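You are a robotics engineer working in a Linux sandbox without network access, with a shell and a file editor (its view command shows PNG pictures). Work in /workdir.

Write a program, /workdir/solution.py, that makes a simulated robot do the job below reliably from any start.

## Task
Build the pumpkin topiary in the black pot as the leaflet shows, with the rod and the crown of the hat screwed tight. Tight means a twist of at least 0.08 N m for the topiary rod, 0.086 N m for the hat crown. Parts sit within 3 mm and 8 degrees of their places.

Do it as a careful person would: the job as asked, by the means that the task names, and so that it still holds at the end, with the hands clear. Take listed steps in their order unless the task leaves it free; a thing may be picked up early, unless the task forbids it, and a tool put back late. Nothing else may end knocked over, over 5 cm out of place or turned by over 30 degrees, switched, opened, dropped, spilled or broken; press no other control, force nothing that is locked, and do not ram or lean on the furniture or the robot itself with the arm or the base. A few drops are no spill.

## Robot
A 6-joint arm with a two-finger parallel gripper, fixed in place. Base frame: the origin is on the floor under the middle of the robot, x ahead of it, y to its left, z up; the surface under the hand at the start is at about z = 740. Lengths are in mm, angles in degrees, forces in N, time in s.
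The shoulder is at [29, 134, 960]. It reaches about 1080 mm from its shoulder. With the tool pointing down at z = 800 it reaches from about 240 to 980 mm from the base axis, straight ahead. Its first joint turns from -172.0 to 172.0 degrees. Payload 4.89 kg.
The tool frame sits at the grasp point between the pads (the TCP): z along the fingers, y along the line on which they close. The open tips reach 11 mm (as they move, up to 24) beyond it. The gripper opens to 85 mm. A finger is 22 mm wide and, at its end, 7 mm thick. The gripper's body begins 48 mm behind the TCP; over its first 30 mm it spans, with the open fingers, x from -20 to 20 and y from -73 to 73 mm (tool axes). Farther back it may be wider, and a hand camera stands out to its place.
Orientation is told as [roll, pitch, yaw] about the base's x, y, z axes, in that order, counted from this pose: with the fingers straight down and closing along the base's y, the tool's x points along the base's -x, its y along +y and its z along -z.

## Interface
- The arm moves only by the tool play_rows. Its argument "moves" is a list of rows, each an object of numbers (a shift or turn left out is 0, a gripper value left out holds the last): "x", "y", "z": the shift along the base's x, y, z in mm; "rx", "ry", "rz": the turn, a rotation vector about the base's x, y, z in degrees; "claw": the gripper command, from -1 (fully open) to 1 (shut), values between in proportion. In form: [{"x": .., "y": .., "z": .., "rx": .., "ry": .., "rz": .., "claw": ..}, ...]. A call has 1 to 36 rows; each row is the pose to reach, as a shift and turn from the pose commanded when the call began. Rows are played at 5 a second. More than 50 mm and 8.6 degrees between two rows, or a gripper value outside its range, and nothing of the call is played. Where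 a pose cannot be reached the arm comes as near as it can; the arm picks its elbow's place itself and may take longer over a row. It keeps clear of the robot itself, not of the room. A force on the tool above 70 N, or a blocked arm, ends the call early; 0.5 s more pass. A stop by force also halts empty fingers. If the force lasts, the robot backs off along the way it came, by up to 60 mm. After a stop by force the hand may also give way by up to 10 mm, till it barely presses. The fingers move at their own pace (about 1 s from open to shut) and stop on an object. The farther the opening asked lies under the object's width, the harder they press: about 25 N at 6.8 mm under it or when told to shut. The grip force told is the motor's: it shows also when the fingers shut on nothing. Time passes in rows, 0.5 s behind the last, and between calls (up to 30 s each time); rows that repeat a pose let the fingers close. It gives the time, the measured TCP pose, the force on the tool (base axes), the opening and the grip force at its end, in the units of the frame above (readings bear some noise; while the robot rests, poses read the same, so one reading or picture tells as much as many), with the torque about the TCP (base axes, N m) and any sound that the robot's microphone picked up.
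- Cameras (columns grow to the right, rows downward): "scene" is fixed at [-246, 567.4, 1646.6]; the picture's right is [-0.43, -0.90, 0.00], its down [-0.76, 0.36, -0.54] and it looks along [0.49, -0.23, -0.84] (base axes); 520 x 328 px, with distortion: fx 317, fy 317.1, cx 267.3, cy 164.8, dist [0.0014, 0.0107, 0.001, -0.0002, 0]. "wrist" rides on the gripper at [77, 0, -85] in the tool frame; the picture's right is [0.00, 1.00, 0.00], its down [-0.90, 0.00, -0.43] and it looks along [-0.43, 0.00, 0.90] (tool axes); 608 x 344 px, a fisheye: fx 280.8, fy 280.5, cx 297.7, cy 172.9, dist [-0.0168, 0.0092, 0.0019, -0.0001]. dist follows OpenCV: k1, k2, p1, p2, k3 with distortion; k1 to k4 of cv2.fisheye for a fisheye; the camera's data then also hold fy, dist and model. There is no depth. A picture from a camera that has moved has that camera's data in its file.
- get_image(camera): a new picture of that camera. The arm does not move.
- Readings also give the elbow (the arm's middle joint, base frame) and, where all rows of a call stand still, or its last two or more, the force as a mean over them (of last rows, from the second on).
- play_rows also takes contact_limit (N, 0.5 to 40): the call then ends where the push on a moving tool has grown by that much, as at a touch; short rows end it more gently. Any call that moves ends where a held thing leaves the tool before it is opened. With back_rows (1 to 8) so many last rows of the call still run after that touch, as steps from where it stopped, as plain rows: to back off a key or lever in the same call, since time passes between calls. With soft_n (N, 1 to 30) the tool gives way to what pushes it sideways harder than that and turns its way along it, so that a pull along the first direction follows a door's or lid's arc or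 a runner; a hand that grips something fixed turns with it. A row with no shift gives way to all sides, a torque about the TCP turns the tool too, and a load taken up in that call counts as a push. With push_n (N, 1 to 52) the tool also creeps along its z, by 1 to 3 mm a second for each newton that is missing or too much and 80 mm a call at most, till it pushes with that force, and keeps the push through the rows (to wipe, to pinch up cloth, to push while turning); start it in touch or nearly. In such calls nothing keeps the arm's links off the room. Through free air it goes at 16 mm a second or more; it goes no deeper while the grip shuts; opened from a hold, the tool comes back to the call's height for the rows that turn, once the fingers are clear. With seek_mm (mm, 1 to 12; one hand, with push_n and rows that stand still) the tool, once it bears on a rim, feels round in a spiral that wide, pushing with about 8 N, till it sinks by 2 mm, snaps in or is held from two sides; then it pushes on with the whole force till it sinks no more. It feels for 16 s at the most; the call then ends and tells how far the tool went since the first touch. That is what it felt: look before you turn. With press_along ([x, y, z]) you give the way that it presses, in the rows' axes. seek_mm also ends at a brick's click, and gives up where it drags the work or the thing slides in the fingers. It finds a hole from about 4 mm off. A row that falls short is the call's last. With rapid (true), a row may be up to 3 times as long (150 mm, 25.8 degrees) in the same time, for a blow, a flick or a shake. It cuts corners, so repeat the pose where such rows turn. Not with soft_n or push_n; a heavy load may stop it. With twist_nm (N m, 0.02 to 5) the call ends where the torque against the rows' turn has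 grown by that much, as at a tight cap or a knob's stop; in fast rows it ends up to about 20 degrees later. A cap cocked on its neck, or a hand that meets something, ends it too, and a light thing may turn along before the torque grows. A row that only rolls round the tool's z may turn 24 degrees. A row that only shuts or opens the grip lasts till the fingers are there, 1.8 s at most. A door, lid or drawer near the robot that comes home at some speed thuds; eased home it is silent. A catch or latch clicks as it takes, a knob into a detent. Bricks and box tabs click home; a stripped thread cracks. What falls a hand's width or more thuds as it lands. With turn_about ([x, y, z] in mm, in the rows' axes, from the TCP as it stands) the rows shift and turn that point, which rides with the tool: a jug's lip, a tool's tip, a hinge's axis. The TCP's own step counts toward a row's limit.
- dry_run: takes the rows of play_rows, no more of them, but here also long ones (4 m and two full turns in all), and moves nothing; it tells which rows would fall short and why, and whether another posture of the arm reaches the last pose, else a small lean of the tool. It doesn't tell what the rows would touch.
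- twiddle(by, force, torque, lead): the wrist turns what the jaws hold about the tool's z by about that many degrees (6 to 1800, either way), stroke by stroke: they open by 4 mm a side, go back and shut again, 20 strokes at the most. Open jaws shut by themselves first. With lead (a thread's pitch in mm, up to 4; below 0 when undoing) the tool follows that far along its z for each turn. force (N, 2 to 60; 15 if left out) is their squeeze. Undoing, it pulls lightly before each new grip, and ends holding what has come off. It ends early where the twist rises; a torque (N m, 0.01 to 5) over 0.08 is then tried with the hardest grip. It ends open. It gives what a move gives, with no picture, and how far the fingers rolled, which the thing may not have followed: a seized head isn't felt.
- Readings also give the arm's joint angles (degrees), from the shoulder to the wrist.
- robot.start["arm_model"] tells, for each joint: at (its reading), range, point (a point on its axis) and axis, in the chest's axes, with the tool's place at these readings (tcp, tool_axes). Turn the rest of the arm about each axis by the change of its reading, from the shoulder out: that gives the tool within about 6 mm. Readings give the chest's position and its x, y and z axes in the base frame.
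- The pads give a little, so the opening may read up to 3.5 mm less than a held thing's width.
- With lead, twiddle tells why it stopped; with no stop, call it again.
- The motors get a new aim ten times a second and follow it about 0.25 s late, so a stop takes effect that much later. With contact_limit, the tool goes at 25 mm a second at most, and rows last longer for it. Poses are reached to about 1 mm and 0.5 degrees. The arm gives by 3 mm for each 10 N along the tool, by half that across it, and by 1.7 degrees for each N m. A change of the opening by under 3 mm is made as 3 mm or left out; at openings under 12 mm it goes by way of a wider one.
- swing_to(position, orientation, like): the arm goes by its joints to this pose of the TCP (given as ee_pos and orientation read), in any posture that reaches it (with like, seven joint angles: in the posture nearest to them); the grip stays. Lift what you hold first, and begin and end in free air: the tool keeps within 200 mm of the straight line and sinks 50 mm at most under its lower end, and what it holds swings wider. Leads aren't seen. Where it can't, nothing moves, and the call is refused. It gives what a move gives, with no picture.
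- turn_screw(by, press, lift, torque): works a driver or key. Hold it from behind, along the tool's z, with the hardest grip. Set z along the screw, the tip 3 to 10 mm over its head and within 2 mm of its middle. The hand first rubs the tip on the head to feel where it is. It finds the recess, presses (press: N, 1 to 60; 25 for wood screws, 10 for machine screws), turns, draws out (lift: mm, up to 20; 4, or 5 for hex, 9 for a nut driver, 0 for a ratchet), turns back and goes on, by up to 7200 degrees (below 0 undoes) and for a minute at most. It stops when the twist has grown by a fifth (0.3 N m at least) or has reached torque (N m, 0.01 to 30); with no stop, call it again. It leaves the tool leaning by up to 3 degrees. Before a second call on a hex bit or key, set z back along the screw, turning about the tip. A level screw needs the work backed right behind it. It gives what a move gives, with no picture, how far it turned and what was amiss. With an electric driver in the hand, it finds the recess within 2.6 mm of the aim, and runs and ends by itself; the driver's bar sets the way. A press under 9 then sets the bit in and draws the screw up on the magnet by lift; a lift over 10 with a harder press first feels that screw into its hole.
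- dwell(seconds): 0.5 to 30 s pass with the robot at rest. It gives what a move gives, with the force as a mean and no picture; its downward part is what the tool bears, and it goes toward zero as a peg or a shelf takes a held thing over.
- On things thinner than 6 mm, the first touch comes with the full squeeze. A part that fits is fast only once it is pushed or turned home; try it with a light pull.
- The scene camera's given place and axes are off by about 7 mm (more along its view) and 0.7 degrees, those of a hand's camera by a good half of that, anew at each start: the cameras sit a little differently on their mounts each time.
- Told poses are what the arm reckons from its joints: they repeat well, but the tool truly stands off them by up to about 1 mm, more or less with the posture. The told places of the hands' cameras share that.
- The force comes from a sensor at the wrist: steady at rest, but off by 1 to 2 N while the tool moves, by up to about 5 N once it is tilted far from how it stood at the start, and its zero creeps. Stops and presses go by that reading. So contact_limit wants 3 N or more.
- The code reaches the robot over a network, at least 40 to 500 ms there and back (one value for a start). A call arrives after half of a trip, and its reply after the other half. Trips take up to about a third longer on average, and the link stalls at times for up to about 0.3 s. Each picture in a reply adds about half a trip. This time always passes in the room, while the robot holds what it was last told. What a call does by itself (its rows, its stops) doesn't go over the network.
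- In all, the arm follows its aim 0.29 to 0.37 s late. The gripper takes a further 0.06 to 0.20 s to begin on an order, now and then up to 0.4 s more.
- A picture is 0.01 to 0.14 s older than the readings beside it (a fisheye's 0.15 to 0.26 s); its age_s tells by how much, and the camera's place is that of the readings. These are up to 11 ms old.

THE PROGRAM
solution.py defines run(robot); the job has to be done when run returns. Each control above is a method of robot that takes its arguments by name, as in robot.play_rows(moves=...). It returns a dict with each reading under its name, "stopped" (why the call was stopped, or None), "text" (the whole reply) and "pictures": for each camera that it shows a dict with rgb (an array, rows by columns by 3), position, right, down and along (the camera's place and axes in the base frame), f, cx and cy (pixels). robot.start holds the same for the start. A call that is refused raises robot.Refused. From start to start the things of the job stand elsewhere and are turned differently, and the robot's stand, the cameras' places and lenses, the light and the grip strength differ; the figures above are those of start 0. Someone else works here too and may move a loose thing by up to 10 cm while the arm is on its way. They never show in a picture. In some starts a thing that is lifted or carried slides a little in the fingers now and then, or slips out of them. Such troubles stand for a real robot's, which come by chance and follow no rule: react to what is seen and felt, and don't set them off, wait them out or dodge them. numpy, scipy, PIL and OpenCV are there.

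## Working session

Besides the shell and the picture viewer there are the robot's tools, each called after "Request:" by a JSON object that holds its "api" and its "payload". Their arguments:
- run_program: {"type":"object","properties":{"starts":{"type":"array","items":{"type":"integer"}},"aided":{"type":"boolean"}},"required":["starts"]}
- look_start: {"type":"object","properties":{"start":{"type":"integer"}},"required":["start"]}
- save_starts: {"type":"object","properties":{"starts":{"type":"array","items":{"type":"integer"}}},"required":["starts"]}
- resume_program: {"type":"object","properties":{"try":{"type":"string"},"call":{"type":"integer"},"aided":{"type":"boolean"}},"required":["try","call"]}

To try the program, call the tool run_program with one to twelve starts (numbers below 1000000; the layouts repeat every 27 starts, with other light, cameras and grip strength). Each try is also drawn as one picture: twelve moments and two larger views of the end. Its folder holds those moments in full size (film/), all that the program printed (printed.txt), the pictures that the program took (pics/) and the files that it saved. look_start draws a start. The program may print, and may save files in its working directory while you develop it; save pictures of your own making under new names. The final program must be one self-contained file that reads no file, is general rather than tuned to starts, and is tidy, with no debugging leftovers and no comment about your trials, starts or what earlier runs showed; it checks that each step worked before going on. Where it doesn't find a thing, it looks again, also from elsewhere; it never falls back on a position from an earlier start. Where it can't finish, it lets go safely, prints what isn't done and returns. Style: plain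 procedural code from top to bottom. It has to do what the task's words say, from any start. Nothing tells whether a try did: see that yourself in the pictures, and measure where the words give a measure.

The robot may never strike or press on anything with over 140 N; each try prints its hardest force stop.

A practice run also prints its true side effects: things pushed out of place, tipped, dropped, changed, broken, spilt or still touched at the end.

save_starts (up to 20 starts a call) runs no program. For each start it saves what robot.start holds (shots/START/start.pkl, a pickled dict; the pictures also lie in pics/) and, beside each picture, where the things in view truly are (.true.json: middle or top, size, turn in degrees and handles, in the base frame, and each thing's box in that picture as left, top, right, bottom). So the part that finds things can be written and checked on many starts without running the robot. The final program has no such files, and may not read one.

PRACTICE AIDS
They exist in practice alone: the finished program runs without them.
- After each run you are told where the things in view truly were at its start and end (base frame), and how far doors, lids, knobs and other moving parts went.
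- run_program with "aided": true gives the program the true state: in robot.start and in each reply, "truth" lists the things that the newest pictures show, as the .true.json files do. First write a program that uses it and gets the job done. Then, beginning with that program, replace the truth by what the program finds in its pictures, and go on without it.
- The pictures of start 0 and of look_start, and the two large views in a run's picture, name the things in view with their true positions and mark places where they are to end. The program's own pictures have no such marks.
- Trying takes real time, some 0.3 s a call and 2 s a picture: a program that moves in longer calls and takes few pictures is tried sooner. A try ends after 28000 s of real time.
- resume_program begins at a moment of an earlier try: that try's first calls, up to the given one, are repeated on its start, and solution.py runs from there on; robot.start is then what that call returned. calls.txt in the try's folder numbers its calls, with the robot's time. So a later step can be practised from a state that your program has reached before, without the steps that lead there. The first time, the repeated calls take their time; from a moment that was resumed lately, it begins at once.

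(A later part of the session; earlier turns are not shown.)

```bash
cd /workdir; ls; ls dev; wc -l dev/p*.py; cat dev/p1_motion.py
```

```text
dev
pics
runs
shots
solution.py
start0
build.py
collect.py
crops.py
devhooks.py
env.py
lib.py
lib0.py
m1.png
m2.png
mont.py
o1.txt
o2.txt
p1_motion.py
p2_fit.py
p3_find.py
p4_look.py
p5_task.py
pics.py
show.py
stats.py
t1.py
t2.py
t3.py
t4.py
t5.py
t6.py
t7.py
v.py
x1.py
  386 dev/p1_motion.py
  195 dev/p2_fit.py
  248 dev/p3_find.py
  136 dev/p4_look.py
  391 dev/p5_task.py
   10 dev/pics.py
 1366 total
"""Build the pumpkin topiary in the black pot, in the order of the leaflet.

Lengths are in mm, angles in degrees and forces in N, all in the base frame.
"""
import itertools
import math

import cv2
import numpy as np
from scipy.spatial.transform import Rotation

UP = np.array([0.0, 0.0, 1.0])
HAND_DOWN = np.diag([-1.0, 1.0, -1.0])

# The arm: shoulder height on the first axis, link lengths, sideways offset of the wrist.
ARM_BASE = np.array([60.0, 0.0, 960.0])
UPPER_ARM, FOREARM, WRIST_SIDE, WRIST_LINK, HAND_LENGTH = 425.0, 392.2, 133.8, 99.9, 242.0
CAMERA_AT = np.array([77.0, 0.0, -85.0])
CAMERA_AXES = np.array([[0.0, -0.903, -0.430], [1.0, 0.0, 0.0], [0.0, -0.430, 0.903]])
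FULL_OPEN = 85.0
GAMMA = 2.2

# The parts: radius and length along their own axis; for tapering ones also heights and their radii.
SIZE = {'pot': (61.0, 80.0), 'rod': (7.0, 194.0), 'pick': (11.5, 60.0), 'crown': (16.0, 58.0),
        'collar': (28.0, 10.0), 'large': (30.0, 46.0), 'medium': (26.0, 40.0),
        'small': (22.0, 34.0), 'bead': (13.5, 18.0), 'brim': (28.5, 9.0)}
TAPERS = {'pick': ([-13, -11, 3, 30], [4, 11.5, 11.5, 2]), 'crown': ([-15, 29], [16, 2]),
          'large': ([-23, -10, 10, 23], [21, 30, 30, 21]), 'medium': ([-20, -9, 9, 20], [19, 26, 26, 19]),
          'small': ([-17, -8, 8, 17], [17, 22, 22, 17])}
BOARD_HALF, BOARD_HEIGHTS = np.array([99.5, 129.5]), (12.0, 26.0)
LEAFLET_HALF, LEAFLET_HEIGHT, LEAFLET_SLOPE = np.array([210.0, 97.0]), 265.0, 62.0
LEAFLET_FACE = np.array([[-210, -97, 0], [210, -97, 0], [210, 44, 265], [-210, 44, 265]], float)

# The leaflet's steps: the part's name, its kind, and where its middle ends in the frame of the pot.
POT_TOP, PICK_HOLE, ROD_SEAT = 40.0, 47.0, 128.0
STEPS = [('first pick', 'pick', (PICK_HOLE, 0, 50)), ('second pick', 'pick', (-PICK_HOLE, 0, 50)),
         ('rod', 'rod', (0, 0, ROD_SEAT)), ('leaf collar', 'collar', (0, 0, 45)),
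         ('large pumpkin', 'large', (0, 0, 73)), ('first bead', 'bead', (0, 0, 105)),
         ('medium pumpkin', 'medium', (0, 0, 134)), ('second bead', 'bead', (0, 0, 163)),
         ('small pumpkin', 'small', (0, 0, 189)), ('hat brim', 'brim', (0, 0, 210.5)),
         ('hat crown', 'crown', (0, 0, 244))]
RINGS = ('collar', 'large', 'bead', 'medium', 'small', 'brim')
FIXED = 0.001   # the slack of a quantity that a fit may not change

state = {}      # the robot, its last readings, the camera's calibration, the fixed furniture
things = {}     # name -> {'kind', 'pos' (middle), 'axis'} of every part as last seen


class Trouble(Exception):
    """A step did not work as planned."""


# ---------------------------------------------------------------- geometry

def unit(v):
    return np.asarray(v, float) / np.linalg.norm(v)


def turn(vector):
    return Rotation.from_rotvec(vector, degrees=True).as_matrix()


def turn_between(a, b):
    return Rotation.from_matrix(b @ a.T).as_rotvec(degrees=True)


def heading(angle):
    return np.array([math.cos(math.radians(angle)), math.sin(math.radians(angle)), 0.0])


def bearing(v):
    return math.degrees(math.atan2(v[1], v[0]))


def tilt_of(axis):
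    return math.degrees(math.acos(np.clip(axis[2], -1, 1)))


def direction(around, tilt):
    return heading(around) * math.sin(math.radians(tilt)) + UP * math.cos(math.radians(tilt))


def frame_along(axis):
    x = unit(np.cross([0.01, 1.0, 0.02], axis))
    return np.column_stack([x, np.cross(axis, x), axis])


def hand(yaw, lean=0.0):
    """Tool axes with the jaws level; a lean below zero puts the camera on the low side."""
    ahead, side = heading(yaw), heading(yaw + 90)
    c, s = math.cos(math.radians(lean)), math.sin(math.radians(lean))
    return np.column_stack([-ahead * c + UP * s, side, -ahead * s - UP * c])


# ---------------------------------------------------------------- arm model

def joints_for(p, R):
    """The six joint angles of the elbow-up posture, or None if out of reach."""
    z = R[:, 2]
    wrist = p - HAND_LENGTH * z - ARM_BASE
    radius = math.hypot(wrist[0], wrist[1])
    if radius < WRIST_SIDE + 20:
        return None
    q1 = bearing(wrist) - math.degrees(math.asin(WRIST_SIDE / radius))
    ahead, side = heading(q1), heading(q1 + 90)
    link = np.cross(z, side)
    sine = np.linalg.norm(link)
    if sine < 0.05:
        return None
    link /= sine
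    u, v = (wrist - WRIST_LINK * link) @ ahead, wrist[2] - WRIST_LINK * link[2]
    bend = (u * u + v * v - UPPER_ARM ** 2 - FOREARM ** 2) / (2 * UPPER_ARM * FOREARM)
    if abs(bend) > 1:
        return None
    q3 = math.acos(bend)
    q2 = math.atan2(u, v) - math.atan2(FOREARM * math.sin(q3), UPPER_ARM + FOREARM * bend)
    q4 = (math.degrees(q2 + q3 - math.atan2(link @ ahead, link[2])) + 170) % 360 - 80
    q5, q6 = math.atan2(sine, z @ side), math.atan2(R[:, 1] @ link, -R[:, 0] @ link)
    return np.array([q1, math.degrees(q2), math.degrees(q3), q4, math.degrees(q5), math.degrees(q6)])


def arm_at(q):
    """The tool's pose at these joint angles, and balls (x, y, z, radius) round wrist and forearm."""
    q2, q3, q4, q5, q6 = np.radians(q[1:])
    ahead, side = heading(q[0]), heading(q[0] + 90)
    upper, fore, link = (ahead * math.sin(a) + UP * math.cos(a)
                         for a in (q2, q2 + q3, q2 + q3 - q4 + math.pi / 2))
    end = ARM_BASE + UPPER_ARM * upper + FOREARM * fore
    corner = end + WRIST_SIDE * side
    wrist = corner + WRIST_LINK * link
    z = side * math.cos(q5) + np.cross(side, link) * math.sin(q5)
    x = -link * math.cos(q6) - np.cross(z, link) * math.sin(q6)
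    centres = [wrist, wrist - 30 * z, corner, corner - 30 * link, end + 67 * side, end, end - 20 * side,
               end - 70 * fore, end - 140 * fore, end - 210 * fore]
    return wrist + HAND_LENGTH * z, np.column_stack([x, np.cross(z, x), z]), np.c_[centres, np.full(10, 62.0)]


def posture_ok(q):
    """Within the joints' ranges, away from singular postures, the elbow clear of the stand."""
    return (q is not None and abs(q[0]) < 160 and max(-16, -15 + (q[0] - 65) / 3) < q[1] < 105
            and 14 < q[2] < 154 and -60 < q[3] < 262 and 18 < q[4] < 162 and abs(q[5]) < 168)


def tip_reach(width):
    """How far the finger tips stand beyond the TCP at this opening."""
    return 11 + 0.93 * (math.sqrt(57.15 ** 2 - (37.6 - (FULL_OPEN - width) / 2) ** 2) - 43.0)


def hand_balls(width):
    """Balls (x, y, z, radius) that cover the hand, in tool axes; those far back hold a margin."""
    tip, balls = tip_reach(width), []
    for s in (-1, 1):
        for x in (-11, 0, 11):
            balls += [(x, s * (width / 2 + y), tip - z, 0) for y in (0, 7) for z in (0, 8)]
            balls += [(x * 0.55, s * (width / 2 + 4), tip - z, 5) for z in (18, 28)]
        balls += [(0, s * (width / 2 + 11), tip - 44, 16), (0, s * (width / 4 + 40), -48, 20),
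                  (0, s * 56, -74, 22), (0, s * 20, -72, 24), (-52, s * 14, -90, 8)]
    balls += [(x, y, -51, 3) for x in (-17, -6, 6, 17) for y in (-14, 0, 14)]
    balls += [(x, 0, z, 5) for x in (-15, 15) for z in (-62, -74)]
    balls += [(0, 0, z, 46) for z in (-122, -160, -198)]
    return np.array(balls + [(-38, 0, -107, 25), (83, 0, -103, 24), (55, 0, -118, 16)], float)


# ---------------------------------------------------------------- free space

def in_frame(points, place):
    """Level coordinates of points in the frame (x, y, yaw) of a board or of the leaflet."""
    return (points[..., :2] - place[:2]) @ np.column_stack([heading(place[2])[:2], heading(place[2] + 90)[:2]])


def outside(a, b):
    """Signed distance from a corner, given the signed distances from its two faces."""
    return np.hypot(np.maximum(a, 0), np.maximum(b, 0)) + np.minimum(np.maximum(a, b), 0)


def distance(points, skip=()):
    """Distance of points from the nearest known thing but the skipped ones."""
    height = points[..., 2] - state['table']
    gap = height.copy()
    for board in state['boards']:
        gap = np.minimum(gap, outside((np.abs(in_frame(points, board)) - BOARD_HALF).max(-1) - 1, height - board[3]))
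    if state['leaflet'] is not None:
        local, slope = in_frame(points, state['leaflet']), math.radians(LEAFLET_SLOPE)
        face = height * math.cos(slope) - (local[..., 1] + LEAFLET_HALF[1]) * math.sin(slope)
        sides = np.maximum(np.abs(local[..., 0]) - LEAFLET_HALF[0], np.abs(local[..., 1]) - LEAFLET_HALF[1])
        gap = np.minimum(gap, np.maximum(outside(sides, height - LEAFLET_HEIGHT), face) - 10)
    for name, thing in things.items():
        if name not in skip:
            radius, length = SIZE[thing['kind']]
            offset = points - thing['pos']
            along = offset @ thing['axis']
            across = np.sqrt(np.maximum((offset * offset).sum(-1) - along * along, 0))
            if thing['kind'] in TAPERS:
                radius = np.interp(along, *TAPERS[thing['kind']])
            gap = np.minimum(gap, outside(across - radius, np.abs(along) - length / 2) - 1.5)
    return gap


def load_balls(load):
    """Balls that cover a held part, in tool axes."""
    radius, length = SIZE[load['kind']]
    if length < 2 * radius:
        spokes = np.linalg.svd(load['axis'][None])[2][1:]
        centres = [load['pos'] + (radius - length / 2) * heading(a)[:2] @ spokes for a in range(0, 360, 45)]
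        return np.c_[centres, np.full(8, length / 2)]
    steps = np.linspace(radius - length / 2, length / 2 - radius, math.ceil(length / 20))
    return np.c_[load['pos'] + steps[:, None] * load['axis'], np.full(len(steps), radius)]


def clearances(poses, width, load=None, skip=()):
    """For each pose the least gap between the arm, with its load, and the room; -inf if unreachable."""
    balls = hand_balls(width) if load is None else np.vstack([hand_balls(width), load_balls(load)])
    gaps = np.full(len(poses), -np.inf)
    reached, bodies = [], []
    for i, (p, R) in enumerate(poses):
        q = joints_for(p, R)
        if posture_ok(q):
            reached.append(i)
            bodies.append(np.vstack([np.c_[p + balls[:, :3] @ R.T, balls[:, 3]], arm_at(q)[2]]))
    if reached:
        bodies = np.array(bodies)
        gaps[reached] = (distance(bodies[..., :3], skip) - bodies[..., 3]).min(1)
    return gaps


def support_under(points):
    """Height of the table or board under points."""
    return state['table'] + sum(board[3] * (np.abs(in_frame(points, board)) < BOARD_HALF).all(-1)
                                for board in state['boards'])


# ---------------------------------------------------------------- moving

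def take_readings(reply):
    state['reply'] = reply
    state['p'] = np.array(reply['ee_pos'], float)
    state['R'] = Rotation.from_euler('xyz', reply['orientation'], degrees=True).as_matrix() @ HAND_DOWN
    state['width'] = reply['grip_width']
    state['aim'] = (state['p'], state['R'])
    return reply


def rows_for(poses):
    p0, R0 = state['aim']
    return [dict(zip(('x', 'y', 'z', 'rx', 'ry', 'rz'), np.r_[p - p0, turn_between(R0, R)].tolist()),
                 claw=state['claw']) for p, R in poses]


def play(poses, **limits):
    """Play the poses as rows. Returns True if a touch or twist limit ended them early."""
    for first in range(0, len(poses), 22):
        part = poses[first:first + 22]
        start = state['aim'][0]
        reply = take_readings(state['robot'].play_rows(moves=rows_for(part), **limits))
        p, R = part[-1]
        if reply['stopped']:
            if limits and 'as was asked' in reply['stopped']:
                if 'contact_limit' in limits and np.linalg.norm(p - start) > 0.1:
                    line = unit(p - start)
                    state['aim'] = (start + line * ((state['p'] - start) @ line), R)
                return True
            raise Trouble(reply['stopped'])
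        if 'out of reach' in reply['text']:
            note(reply['text'], reply['joint angles'], joints_for(p, R))  #DEV
            raise Trouble('the arm fell short of a pose')
        if 'push_n' not in limits:
            blend = 0.4 if np.linalg.norm(state['p'] - p) < 4 else 1.0
            state['aim'] = (p + blend * (state['p'] - p), turn(blend * turn_between(R, state['R'])) @ R)
    return False


def line(start, end, step=35.0):
    shift, swing = end[0] - start[0], turn_between(start[1], end[1])
    count = max(1, math.ceil(np.linalg.norm(shift) / step), math.ceil(np.linalg.norm(swing) / 7))
    return [(start[0] + shift * f, turn(swing * f) @ start[1]) for f in np.arange(1, count + 1) / count]


def go(p, R=None, step=20.0, settle=1, **limits):
    """Move along a straight line."""
    end = (np.asarray(p, float), state['aim'][1] if R is None else R)
    return play(line(state['aim'], end, step) + [end] * settle, **limits)


def shift(offset, **options):
    return go(state['aim'][0] + offset, **options)


def set_jaws(width):
    state['claw'] = float(np.clip(1 - 2 * width / FULL_OPEN, -1, 1))
    play([state['aim']] * 3)


def arc(start, end):
    """Poses from start to end that turn the joints evenly, at an evenly changing height."""
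    qa, qb = joints_for(*start), joints_for(*end)
    if qa is None or qb is None:
        return None
    count = max(1, math.ceil(np.abs(qb - qa).max() / 6.5), math.ceil(np.linalg.norm(end[0] - start[0]) / 30))
    while True:
        poses = [start]
        for f in np.arange(1, count + 1) / count:
            p, R, _ = arm_at(qa + f * (qb - qa))
            poses.append((np.r_[p[:2], start[0][2] + f * (end[0][2] - start[0][2])], R))
        if all(np.linalg.norm(b[0] - a[0]) < 42 and np.linalg.norm(turn_between(a[1], b[1])) < 7.8
               for a, b in zip(poses, poses[1:])):
            return poses[1:]
        count += 1 + count // 5


def raised(pose, height, drawn_in):
    """The pose lifted to a height and, if asked, drawn to a radius that is easy for the arm."""
    p = np.r_[pose[0][:2], height]
    if drawn_in:
        spoke = (p - ARM_BASE) * [1, 1, 0]
        p += unit(spoke) * np.clip(np.linalg.norm(spoke), 560, 700) - spoke
    return p, pose[1]


def route(start, end, width, load):
    """The lowest clear way between two poses, or None."""
    slack = np.clip(clearances([start, end], width, load), -6.0, 3.0) - 0.5
    top = max(start[0][2], end[0][2])
    for drawn_in in (False, True):
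        for height in [top] + [z for z in state['table'] + np.array([110, 170, 230, 290, 340, 390]) if z > top]:
            a, b = (raised(pose, height, drawn_in) for pose in (start, end))
            across = arc(a, b)
            if across is None:
                continue
            up, down = line(start, a, 25), line(b, end, 25)
            gaps = np.split(clearances(up + across + down, width, load), [len(up), len(up) + len(across)])
            reach = np.array([min(np.linalg.norm(p - start[0]), np.linalg.norm(p - end[0])) for p, _ in across])
            if ((gaps[0] >= slack[0]).all() and (gaps[2] >= slack[1]).all()
                    and (gaps[1] >= np.minimum(slack.min() + reach / 4, 22)).all()):
                return up + across + down
    return None


def travel(p, R):
    """Take the hand, with whatever it holds, to a pose in free air."""
    poses = route(state['aim'], (p, R), state['width'], state['load'])
    if poses is None:
        raise Trouble('no clear way for the arm')
    play(poses + [(p, R)] * 2)


def effort(p, R):
    """A measure of how far the joints have to turn to reach a pose."""
    return np.abs(joints_for(p, R) - joints_for(*state['aim'])) @ [1.0, 1.0, 1.0, 0.6, 0.6, 0.3]


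# ---------------------------------------------------------------- viewpoints

def open_sight(u, v):
    """Whether pixels of the wrist camera show the room rather than the open fingers or the lens's rim."""
    side = np.abs(u - 300)
    return ((v > 2) & (np.hypot(u - 298, v - 173) < 292)
            & ((v < 198) | ((side < 70) & (v < 315)) | ((side > 130) & (v < 198 + (side - 130) * 0.75))))


def viewpoints(target, count, skip):
    """Clear poses from which the wrist camera sees a point from well spread directions."""
    options = []
    for slant, reach, cost in ((34, 235, 0), (24, 290, 25), (18, 380, 50)):
        for around in range(0, 360, 20):
            eye = target + reach * direction(around, slant)
            sight = target + np.linspace(0.12, 1, 12)[:, None] * (eye - target)
            if distance(sight, skip).min() < 12:
                continue
            for swing, lean, extra in ((0, 0, 0), (50, 0, 12), (-50, 0, 12), (0, -15, 20), (55, -15, 30), (-55, -15, 30)):
                R = hand(around + 180 + swing, lean)
                x, y, z = (target - eye) @ R @ CAMERA_AXES
                if -0.38 < y / z < (0.3 if swing == 0 and state['load'] is None else -0.02) and abs(x / z) < 0.8:
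                    options.append((eye - R @ CAMERA_AT, R, around, cost + extra))
    gaps = clearances([o[:2] for o in options], state['width'], state['load'])
    options = [o for o, gap in zip(options, gaps) if gap > 14]
    costs = np.array([o[3] + 0.1 * effort(*o[:2]) for o in options])
    chosen, taken = [], []
    while options and len(chosen) < count:
        spread = [min([abs((o[2] - a + 180) % 360 - 180) for a in taken] + [120]) for o in options]
        best = options[int(np.argmax(spread - costs))]
        if best[2] in taken:
            break
        chosen.append(best)
        taken.append(best[2])
    sense = 1 if joints_for(*state['aim'])[5] < 0 else -1
    return sorted((o[:2] for o in chosen), key=lambda pose: sense * joints_for(*pose)[5])
```

```bash
cd /workdir; cat dev/p5_task.py
```

```text
# ---------------------------------------------------------------- planning grasps

# How parts are held: their width between the pads, and the stretch of their axis along which the pads touch.
HOLDS = {'rod': (14.0, 50, 66), 'crown': (32.0, -28, -16), 'pick': (22.6, -7, 1), 'collar': (56.0, -5, 5),
         'brim': (56.7, -4.5, 4.5), 'large': (59.8, -3, 3), 'medium': (52.0, -3, 3), 'small': (43.5, -3, 3),
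         'bead': (27.0, -3, 3)}
STEM_HOLD = (7.0, -27, -23)
SCREWED = ('rod', 'crown')
DROPS = {'pick': 6.0}
HOVER = 70.0


def grips(kind, hold, lean, upright):
    """The ways to hold a part with its axis at a lean to the tool's, and how good each is (up to 1).

    A part that is to be set down upright may not be held with the fingers' ends far below its foot.
    """
    width, low, high = hold
    axis, tip, found = hand(0, lean).T @ UP, tip_reach(width), []
    foot = 10.0 if kind == 'pick' else SIZE[kind][1] / 2
    for side in (0,) if lean == 0 else (-8, -6, -3, 0, 3, 6, 8):
        for depth in (1, 2.5, 4, 5.5, 7, 9, 11, 13):
            pos = np.array([side, 0, tip - depth]) - (low + high) / 2 * axis
            touch = pos + np.linspace(low, high, 9)[:, None] * axis
            quality = ramp(np.minimum(11 - np.abs(touch[:, 0]), tip - touch[:, 2]), 0, 8).mean()
            below = upright * max(0.0, ((pos - [[-11, 0, tip], [11, 0, tip]]) @ axis).max() - foot + 1)
            if quality > 0.2 and below < DROPS.get(kind, 3.0) - 1:
                found.append(({'kind': kind, 'pos': pos, 'axis': axis, 'lean': lean, 'width': width, 'upright': upright},
                              quality - 0.08 * below))
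    return found


def finger_gaps(positions, R, width, skip):
    """For each of some places of the TCP, how near the fingers' ends come to anything."""
    balls = hand_balls(width)
    return distance(positions[:, None] + balls[balls[:, 3] == 0, :3] @ R.T, skip).min(1)


def side_grasps(name, hold, leans, upright):
    """Grasps across a part's axis, each as its score, the tool's pose, the opening and the part's pose in the hand."""
    thing, width, found = things[name], hold[0], []
    ends = [thing['axis'], -thing['axis']] if thing['kind'] in RINGS else [thing['axis']]
    for lean in leans:
        options = grips(thing['kind'], hold, lean, upright)
        if not options:
            continue
        offsets, qualities = np.array([load['pos'] for load, _ in options]), np.array([quality for _, quality in options])
        for axis, around in itertools.product(ends, range(0, 360, 12)):
            across = turn(around * axis) @ unit(np.cross(UP, axis) + [1e-6, 0, 0])
            R = np.column_stack([np.cross(across, axis), across, axis]) @ hand(0, lean)
            slant, positions = tilt_of(-R[:, 2]), thing['pos'] - offsets @ R.T
            if slant > 62 or abs(across[2]) > 0.5 or not posture_ok(joints_for(positions[0], R)):
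                continue
            shut = finger_gaps(positions, R, width, [name])
            for spare, aside, penalty in [(14, 0, 0), (7, 0, 0.3)] + [(14, 5.5, 0.6), (14, -5.5, 0.6)] * (not upright):
                gaps = np.minimum(shut, finger_gaps(positions + aside * across, R, width + spare, [name]))
                scores = np.where(gaps > 0.8, qualities + 0.1 * np.minimum(gaps, 3), -9) - penalty
                best = np.argmax(scores)
                if scores[best] > -5:
                    found.append((scores[best] - (slant / 90) ** 2 - (min(abs(lean), 64) / 130) ** 2 - 0.5 * abs(across[2]),
                                  positions[best] + aside * across, R, width + spare, options[best][0]))
    return found


def end_grasps(name):
    """Grasps from end to end of a part that lies on its side; a pick's point is barely above what it lies on."""
    thing, found = things[name], []
    kind, length = thing['kind'], SIZE[thing['kind']][1]
    for swing, skew, side in itertools.product((90, -90), (0, 5, -5, 10, -10) if kind == 'pick' else (0,), range(-8, 9, 2)):
        R = hand(bearing(thing['axis']) + swing + skew)
        width, across = length * abs(thing['axis'] @ R[:, 1]), abs(side) + length / 2 * abs(thing['axis'] @ R[:, 0])
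        height = support_under(thing['pos']) + 0.9 if kind == 'pick' else thing['pos'][2] - 11
        p = np.r_[thing['pos'][:2], height + tip_reach(width)] + side * R[:, 0]
        load = {'kind': kind, 'pos': R.T @ (thing['pos'] - p), 'axis': R.T @ thing['axis'], 'width': width, 'upright': False}
        if across < 9.5 and width < 70 and abs(thing['axis'][2]) < 0.35:
            found.append((min(finger_gaps(p[None] + 4 * UP, R, width + 10, [name])[0], 4) - across / 3, p, R, width + 10, load))
    return found


def reachable(name, grasps):
    """Those of the grasps, best first, that the hand can come straight down to."""
    for _, p, R, opening, load in sorted(grasps, key=lambda grasp: -grasp[0]):
        gaps = clearances([(p + height * UP, R) for height in (0, 10, 25, 40, 55, HOVER)], opening, skip=[name])
        if gaps[0] > 0.8 and gaps[1:].min() > 1.5 and clearances([(p + HOVER * UP, R)], FULL_OPEN)[0] > 3:
            yield p, R, opening, load


def way_in(kind):
    """How far above its seat a part meets the hole or the rod's end, and how far above its seat it may be let go."""
    if kind in RINGS:
        stacked = sum(SIZE[t['kind']][1] for t in things.values() if 'seat' in t and t['kind'] in RINGS)
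        return ROD_SEAT + SIZE['rod'][1] / 2 - POT_TOP - stacked, 3.0
    return {'pick': (20.0, 6.0), 'rod': (9.0, 0.0), 'crown': (8.0, 2.5)}[kind]


def placings(load, place, rise, drop, least, skip=()):
    """The tool poses, best first, that set a held part upright at a place, coming down from a rise above it."""
    support = [name for name in on_topiary() if things[name]['kind'] not in ('rod', 'pick')]
    poses = [(place - R @ load['pos'], R) for R in (hand(yaw, load['lean']) for yaw in range(0, 360, 8))]
    lowest, found = clearances([(p + drop * UP, R) for p, R in poses], load['width'], skip=skip), []
    for (p, R), low in zip(poses, lowest):
        if low > least - 4:
            path = [(p + height * UP, R) for height in np.linspace(1, rise + 30, 8)]
            gap = min(clearances(path, load['width'] + spare, skip=support + list(skip)).min() for spare in (0, 10))
            if gap > least:
                q = joints_for(p, R)
                found.append((min(gap, 9) - abs(q[4] - 90) / 15 - max(0, abs(q[3] - 95) - 60) / 15, p, R))
    return [option[1:] for option in sorted(found, key=lambda option: -option[0])]


def plan_grasp(name, seat):
    """A grasp that lets a part go straight to its seat, else any grasp; and whether it is the former."""
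    kind, fits = things[name]['kind'], {}
    place = things['pot']['pos'] + things['pot']['frame'] @ seat
    grasps = side_grasps(name, HOLDS[kind], range(-64, 65, 4), True)
    for p, R, opening, load in reachable(name, [g for g in grasps if kind not in SCREWED or g[4]['lean'] == 0]):
        if id(load) not in fits:
            fits[id(load)] = len(placings(load, place, *way_in(kind), 3.5, [name])) > 1
        if fits[id(load)] and route(state['aim'], (p + HOVER * UP, R), FULL_OPEN, None):
            return (p, R, opening, load), True
    choices = [grasps, end_grasps(name)]
    if kind == 'pick':
        choices[:1] = [side_grasps(name, hold, range(-120, 121, 8), False) for hold in (HOLDS[kind], STEM_HOLD)]
    for p, R, opening, load in itertools.chain(*(reachable(name, grasps) for grasps in choices)):
        if route(state['aim'], (p + HOVER * UP, R), FULL_OPEN, None):
            return (p, R, opening, load), False
    raise Trouble('the fingers cannot get at the %s' % name)


# ---------------------------------------------------------------- taking and putting down

def holds_part():
    return state['load'] is not None and state['reply']['grip_force'] > 5 and abs(state['width'] - state['load']['width']) < 4


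def in_hand():
    """Look at the held part; returns the view."""
    view, load = snapshot(), state['load']
    pos = state['p'] + state['R'] @ load['pos']
    seen, frame, share = fit(SHAPES[load['kind']], pos, frame_along(state['R'] @ load['axis']), [view],
                             [3, 1, 3, 1, 4, 1], (12, 8, 5, 3, 2), basis=state['R'])
    note('in hand %.2f' % share, state['R'].T @ (seen - pos), turn_between(frame_along(state['R'] @ load['axis']), frame) @ state['R'],  #DEV
         'w%.1f' % state['width'], dev_err(load['kind'], pos))  #DEV
    return view


def take(name, grasp, views):
    """Check from above that the part is still there, grasp it and lift it."""
    p, R, opening, load = grasp
    thing, kind = things[name], load['kind']
    travel(p + HOVER * UP, R)
    view = snapshot()
    pos, frame, share = fit(SHAPES[kind], thing['pos'], frame_along(thing['axis']), [view], [2, 2, 2, 1, 1, 1], (5, 3, 2))
    match = colour_match(kind, pos, frame, [view])
    note('hover %.2f %.2f' % (share, match), pos - thing['pos'], 'lean', load.get('lean'), 'slant %.0f' % tilt_of(-R[:, 2]), load['pos'], opening)  #DEV
    if share * match < 0.15 or np.linalg.norm(pos - thing['pos']) > 3.5:
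        raise Trouble('the %s is not where it was' % name)
    set_jaws(opening)
    if go(p, R, step=5, settle=2, contact_limit=7) and np.linalg.norm(state['p'] - p) > 3:
        raise Trouble('the fingers met something beside the %s' % name)
    set_jaws(0)
    state['load'] = dict(load, pos=state['R'].T @ (thing['pos'] - state['p']) * [1, 0, 1], name=name, taken=state['aim'])
    note('grip', state['width'], state['reply']['grip_force'], state['R'].T @ (thing['pos'] - state['p']) - load['pos'], state['reply']['contact_force'])  #DEV
    if not holds_part():
        state['load'] = None
        raise Trouble('the fingers missed the %s' % name)
    del things[name]
    shift(30 * UP, step=6, settle=0)
    shift(20 * UP)
    in_hand()


def let_go(rise):
    """Open the fingers a little and draw them straight up."""
    set_jaws(min(state['width'] + 10, FULL_OPEN))
    state['load'] = None
    shift(15 * UP, step=6, settle=0)
    shift(rise * UP)
    set_jaws(FULL_OPEN)


def carry_to(options, rise):
    """Carry the held part to a rise above the first of some tool poses to which there is a way."""
    for p, R in options:
        if route(state['aim'], (p + rise * UP, R), state['width'], state['load']):
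            travel(p + rise * UP, R)
            return p, R
    raise Trouble('no clear way with the %s' % state['load']['name'])


def free_spots():
    """Level places between the pot and the boards' middles with the most room round them, best first."""
    corners = np.array([things['pot']['pos'][:2]] + [board[:2] + corner @ np.array([heading(board[2]), heading(board[2] + 90)])[:, :2]
                       for board in state['boards'] for corner in (BOARD_HALF - 30) * [[1, 1], [1, -1], [-1, 1], [-1, -1]]])
    hull = cv2.convexHull(corners.astype(np.float32))
    grid = [xy for xy in level_grid(things['pot']['pos'], 500, 15).reshape(-1, 2) if cv2.pointPolygonTest(hull, tuple(xy), False) > 0]
    spots_found = []
    for xy in grid:
        floor = np.r_[xy, support_under(xy)]
        if (support_under(floor + circle(45, 0, count=12)) == floor[2]).all() and 420 < np.linalg.norm(xy - ARM_BASE[:2]) < 760:
            room = min([np.linalg.norm(t['pos'][:2] - xy) - max(SIZE[t['kind']][0], 30) for t in things.values()])
            spots_found.append((min(room, 130) - np.linalg.norm(xy - state['p'][:2]) / 20, floor))
    return [floor for _, floor in sorted(spots_found, key=lambda spot: -spot[0])]


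def set_aside():
    """Put the held part down where there is room, so that it can be taken anew."""
    load = state['load']
    kind, name = load['kind'], load['name']
    for floor in free_spots()[:12]:
        if load['upright']:
            options = placings(load, floor + SIZE[kind][1] / 2 * UP + 3 * UP, 30, 3, 0.5)
        else:
            taken = load['taken'][1]
            swung = [turn([0, 0, bearing(ARM_BASE - floor) + offset - bearing(taken @ load['axis'])]) @ taken
                     for offset in (0, 30, -30, 60, -60, 90, -90)]
            options = [(floor + (SIZE[kind][0] + 3) * UP - R @ load['pos'], R) for R in swung]
        if any(route(state['aim'], (p + 30 * UP, R), state['width'], load) for p, R in options):
            p, R = carry_to(options, 30)
            go(p - 7 * UP, step=3, contact_limit=4)
            lying = {'kind': kind, 'pos': state['p'] + state['R'] @ load['pos'], 'axis': state['R'] @ load['axis']}
            let_go(50)
            things[name] = lying
            return
    raise Trouble('no room to put the %s down' % name)


# ---------------------------------------------------------------- putting parts on

# How deep a part gets before it touches, against how far it is off the middle; and the depth at which it is in.
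ENTRY = {'ring': ([0, 3.8, 4.3, 9], [17.3, 12.4, 0, 0], 24.0), 'pick': ([0, 2.9, 9], [4.6, 0, 0], 9.0)}


def feel_in(entry, p, R):
    """Feel a held part into its hole, or onto the rod, from a tool pose at which the two should just meet.

    Each touch tells by its depth how far off the middle it was; the next try goes to the likeliest middle.
    """
    misses, depths, through = ENTRY[entry]
    grid, sags = level_grid((0, 0), 8, 0.25), np.arange(-8, 8.1, 0.25)
    belief = (1 + (grid ** 2).sum(2) / 4)[..., None] ** -2.0 * (1 + sags ** 2 / 3) ** -1.5
    for _ in range(14):
        chance = cv2.GaussianBlur(belief.sum(2), (0, 0), 2.5)
        aim = p + np.r_[grid[np.unravel_index(np.argmax(chance), chance.shape)], 0]
        go(aim + 6 * UP, R, step=8, settle=2)
        if not go(aim - through * UP, step=2.5, settle=0, contact_limit=4):
            note('in at', state['p'] - p)  #DEV
            return
        note('touch', aim - p, state['p'] - p, state['reply']['contact_force'])  #DEV
        miss = np.linalg.norm(grid - (state['p'] - p)[:2], axis=2)[..., None]
        error = (p - state['p'])[2] - np.interp(miss, misses, depths) - sags
        belief *= (0.03 + ramp(miss, 0.5, 1.4)) * (0.03 + np.exp(-(error / 0.8) ** 2))
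        go(np.r_[state['aim'][0][:2], p[2] + 6], step=8, settle=0)
    raise Trouble('the %s does not find its way in' % state['load']['name'])


def slide_home(height, drop):
    """Lower the held part till the TCP is at a height, giving way to the side where it jams."""
    for _ in range(8):
        go(np.r_[state['aim'][0][:2], height - 2.5], step=5, settle=0, contact_limit=7)
        note('slid to %.1f' % (state['p'][2] - height), state['reply']['contact_force'])  #DEV
        if state['p'][2] < height + drop + 2:
            return
        pressed = np.array(state['reply']['contact_force'])
        shift(3 * UP)
        side = (pressed - state['reply']['contact_force']) * [1, 1, 0]
        shift(side / max(np.linalg.norm(side), 1.0) + UP)
    raise Trouble('the %s jams on its way down' % state['load']['name'])


def start_thread(p, R):
    """Press the held part lightly onto its thread and turn it till a light pull no longer lifts it."""
    for offset in [np.zeros(3)] + [3 * heading(angle) for angle in range(0, 360, 72)]:
        travel(p + offset + 12 * UP, R)
        go(p + offset - 8 * UP, step=2, contact_limit=4)
        note('thread touch', state['p'] - p)  #DEV
        for _ in range(2):
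            here, axes = state['aim']
            play([(here, turn([0, 0, -15 * i]) @ axes) for i in range(1, 11)], push_n=6)
        note('turned', state['p'] - p, state['reply']['contact_force'])  #DEV
        if shift(8 * UP, step=1.5, contact_limit=4):
            note('holds', state['p'] - p, state['reply']['contact_force'])  #DEV
            return
    raise Trouble('the thread of the %s does not take' % state['load']['name'])


def screw_tight(name):
    """Turn a part whose thread has taken till it is tight, and draw the hand away."""
    state['load'] = None
    for _ in range(6):
        reply = take_readings(state['robot'].twiddle(by=1800, force=25, torque=0.12, lead=1.25))
        note('twiddle', state['p'], reply['stopped'], reply['fingers rolled'], reply['wrist_torque'])  #DEV
        if reply['stopped']:
            break
    state['claw'] = 1 - 2 * state['width'] / FULL_OPEN
    shift(75 * UP, step=10)
    set_jaws(FULL_OPEN)
    if 'rose to the torque' not in (reply['stopped'] or ''):
        raise Trouble('the %s did not get tight' % name)
    things[name]['tight'] = True


def put_on(seat):
    """Carry the held part to the topiary and bring it to its seat."""
    load = state['load']
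    kind, name = load['kind'], load['name']
    rise, drop = way_in(kind)
    for _ in range(3):
        pot = things['pot']
        options = placings(load, pot['pos'] + pot['frame'] @ seat, rise, drop, 1.0)
        if kind in SCREWED:
            options = [(p, R) for p, R in options if joints_for(p, R)[5] < -135]
        p, R = carry_to(options, rise + 20)
        pos, _, share = fit(topiary_shape(), pot['pos'], pot['frame'], [in_hand()], [2, 2, FIXED, FIXED, FIXED, 2], (6, 4, 2))
        note('over pot %.2f' % share, pos - pot['pos'], joints_for(p, R))  #DEV
        if share > 0.2 and np.linalg.norm(pos - pot['pos']) < 3:
            break
        measure_topiary()
        if np.linalg.norm(things['pot']['pos'] - pot['pos']) < 2:
            carry_to([(p, R)], rise + 20)
            break
    if kind in SCREWED:
        start_thread(p + rise * UP, R)
        things[name] = {'kind': kind, 'pos': pot['pos'] + pot['frame'] @ seat, 'axis': UP, 'seat': np.array(seat, float)}
        screw_tight(name)
    else:
        feel_in('pick' if kind == 'pick' else 'ring', p + rise * UP, R)
        slide_home(p[2], drop)
        let_go(rise + 30)


# ---------------------------------------------------------------- the job

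def recover():
    """Draw the hand straight up, and put down whatever it still holds."""
    take_readings(state['robot'].dwell(seconds=1))
    if not holds_part():
        state['load'] = None
        set_jaws(min(max(state['width'], FULL_OPEN * (1 - state['claw']) / 2) + 10, FULL_OPEN))
    p, R = state['aim']
    for height in state['table'] + np.array([330, 290, 220, 150]):
        if height > p[2] and posture_ok(joints_for(np.r_[p[:2], height], R)):
            go(np.r_[p[:2], height], step=10)
            break
    if state['load'] is not None:
        p, R = carry_to([state['load']['taken']], 40)
        go(p, step=4, contact_limit=5)
        let_go(50)
    set_jaws(FULL_OPEN)


def do_step(name, kind, seat):
    """One attempt to bring a part to its seat. Returns whether it is seen there."""
    views = locate(name)
    grasp, direct = plan_grasp(name, seat)
    take(name, grasp, views)
    if not direct:
        set_aside()
        return False
    put_on(seat)
    if not is_seated(kind, seat, measure_topiary()):
        raise Trouble('the %s is not in its seat' % name)
    things.setdefault(name, {'kind': kind, 'axis': UP, 'seat': np.array(seat, float)})
    set_topiary(things['pot']['pos'], things['pot']['frame'])
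    return True


def run(robot):
    things.clear()
    state.update(robot=robot, claw=-1.0, load=None, table=740.0, boards=[], leaflet=None, calibrated=False,
                 mount=(np.zeros(3), np.eye(3), 1.0), grey=np.array([0.0, 0.08, 4.9]))
    take_readings(robot.start)
    go(np.r_[state['p'][:2], state['table'] + 360])
    steps, troubles, mapped = list(STEPS), 0, False
    while steps and troubles < 4:
        try:
            if not mapped:
                survey(steps[0][0])
                if not state['calibrated']:
                    calibrate_closely()
                mapped = True
            if do_step(*steps[0]):
                note('DONE', steps[0][0])  #DEV
                steps.pop(0)
        except (Trouble, robot.Refused) as trouble:
            note('TROUBLE', str(trouble))  #DEV
            troubles, mapped = troubles + 1, False
            recover()
    print('Not done: ' + ', '.join(name for name, _, _ in steps) if steps else 'The topiary is built.')
```

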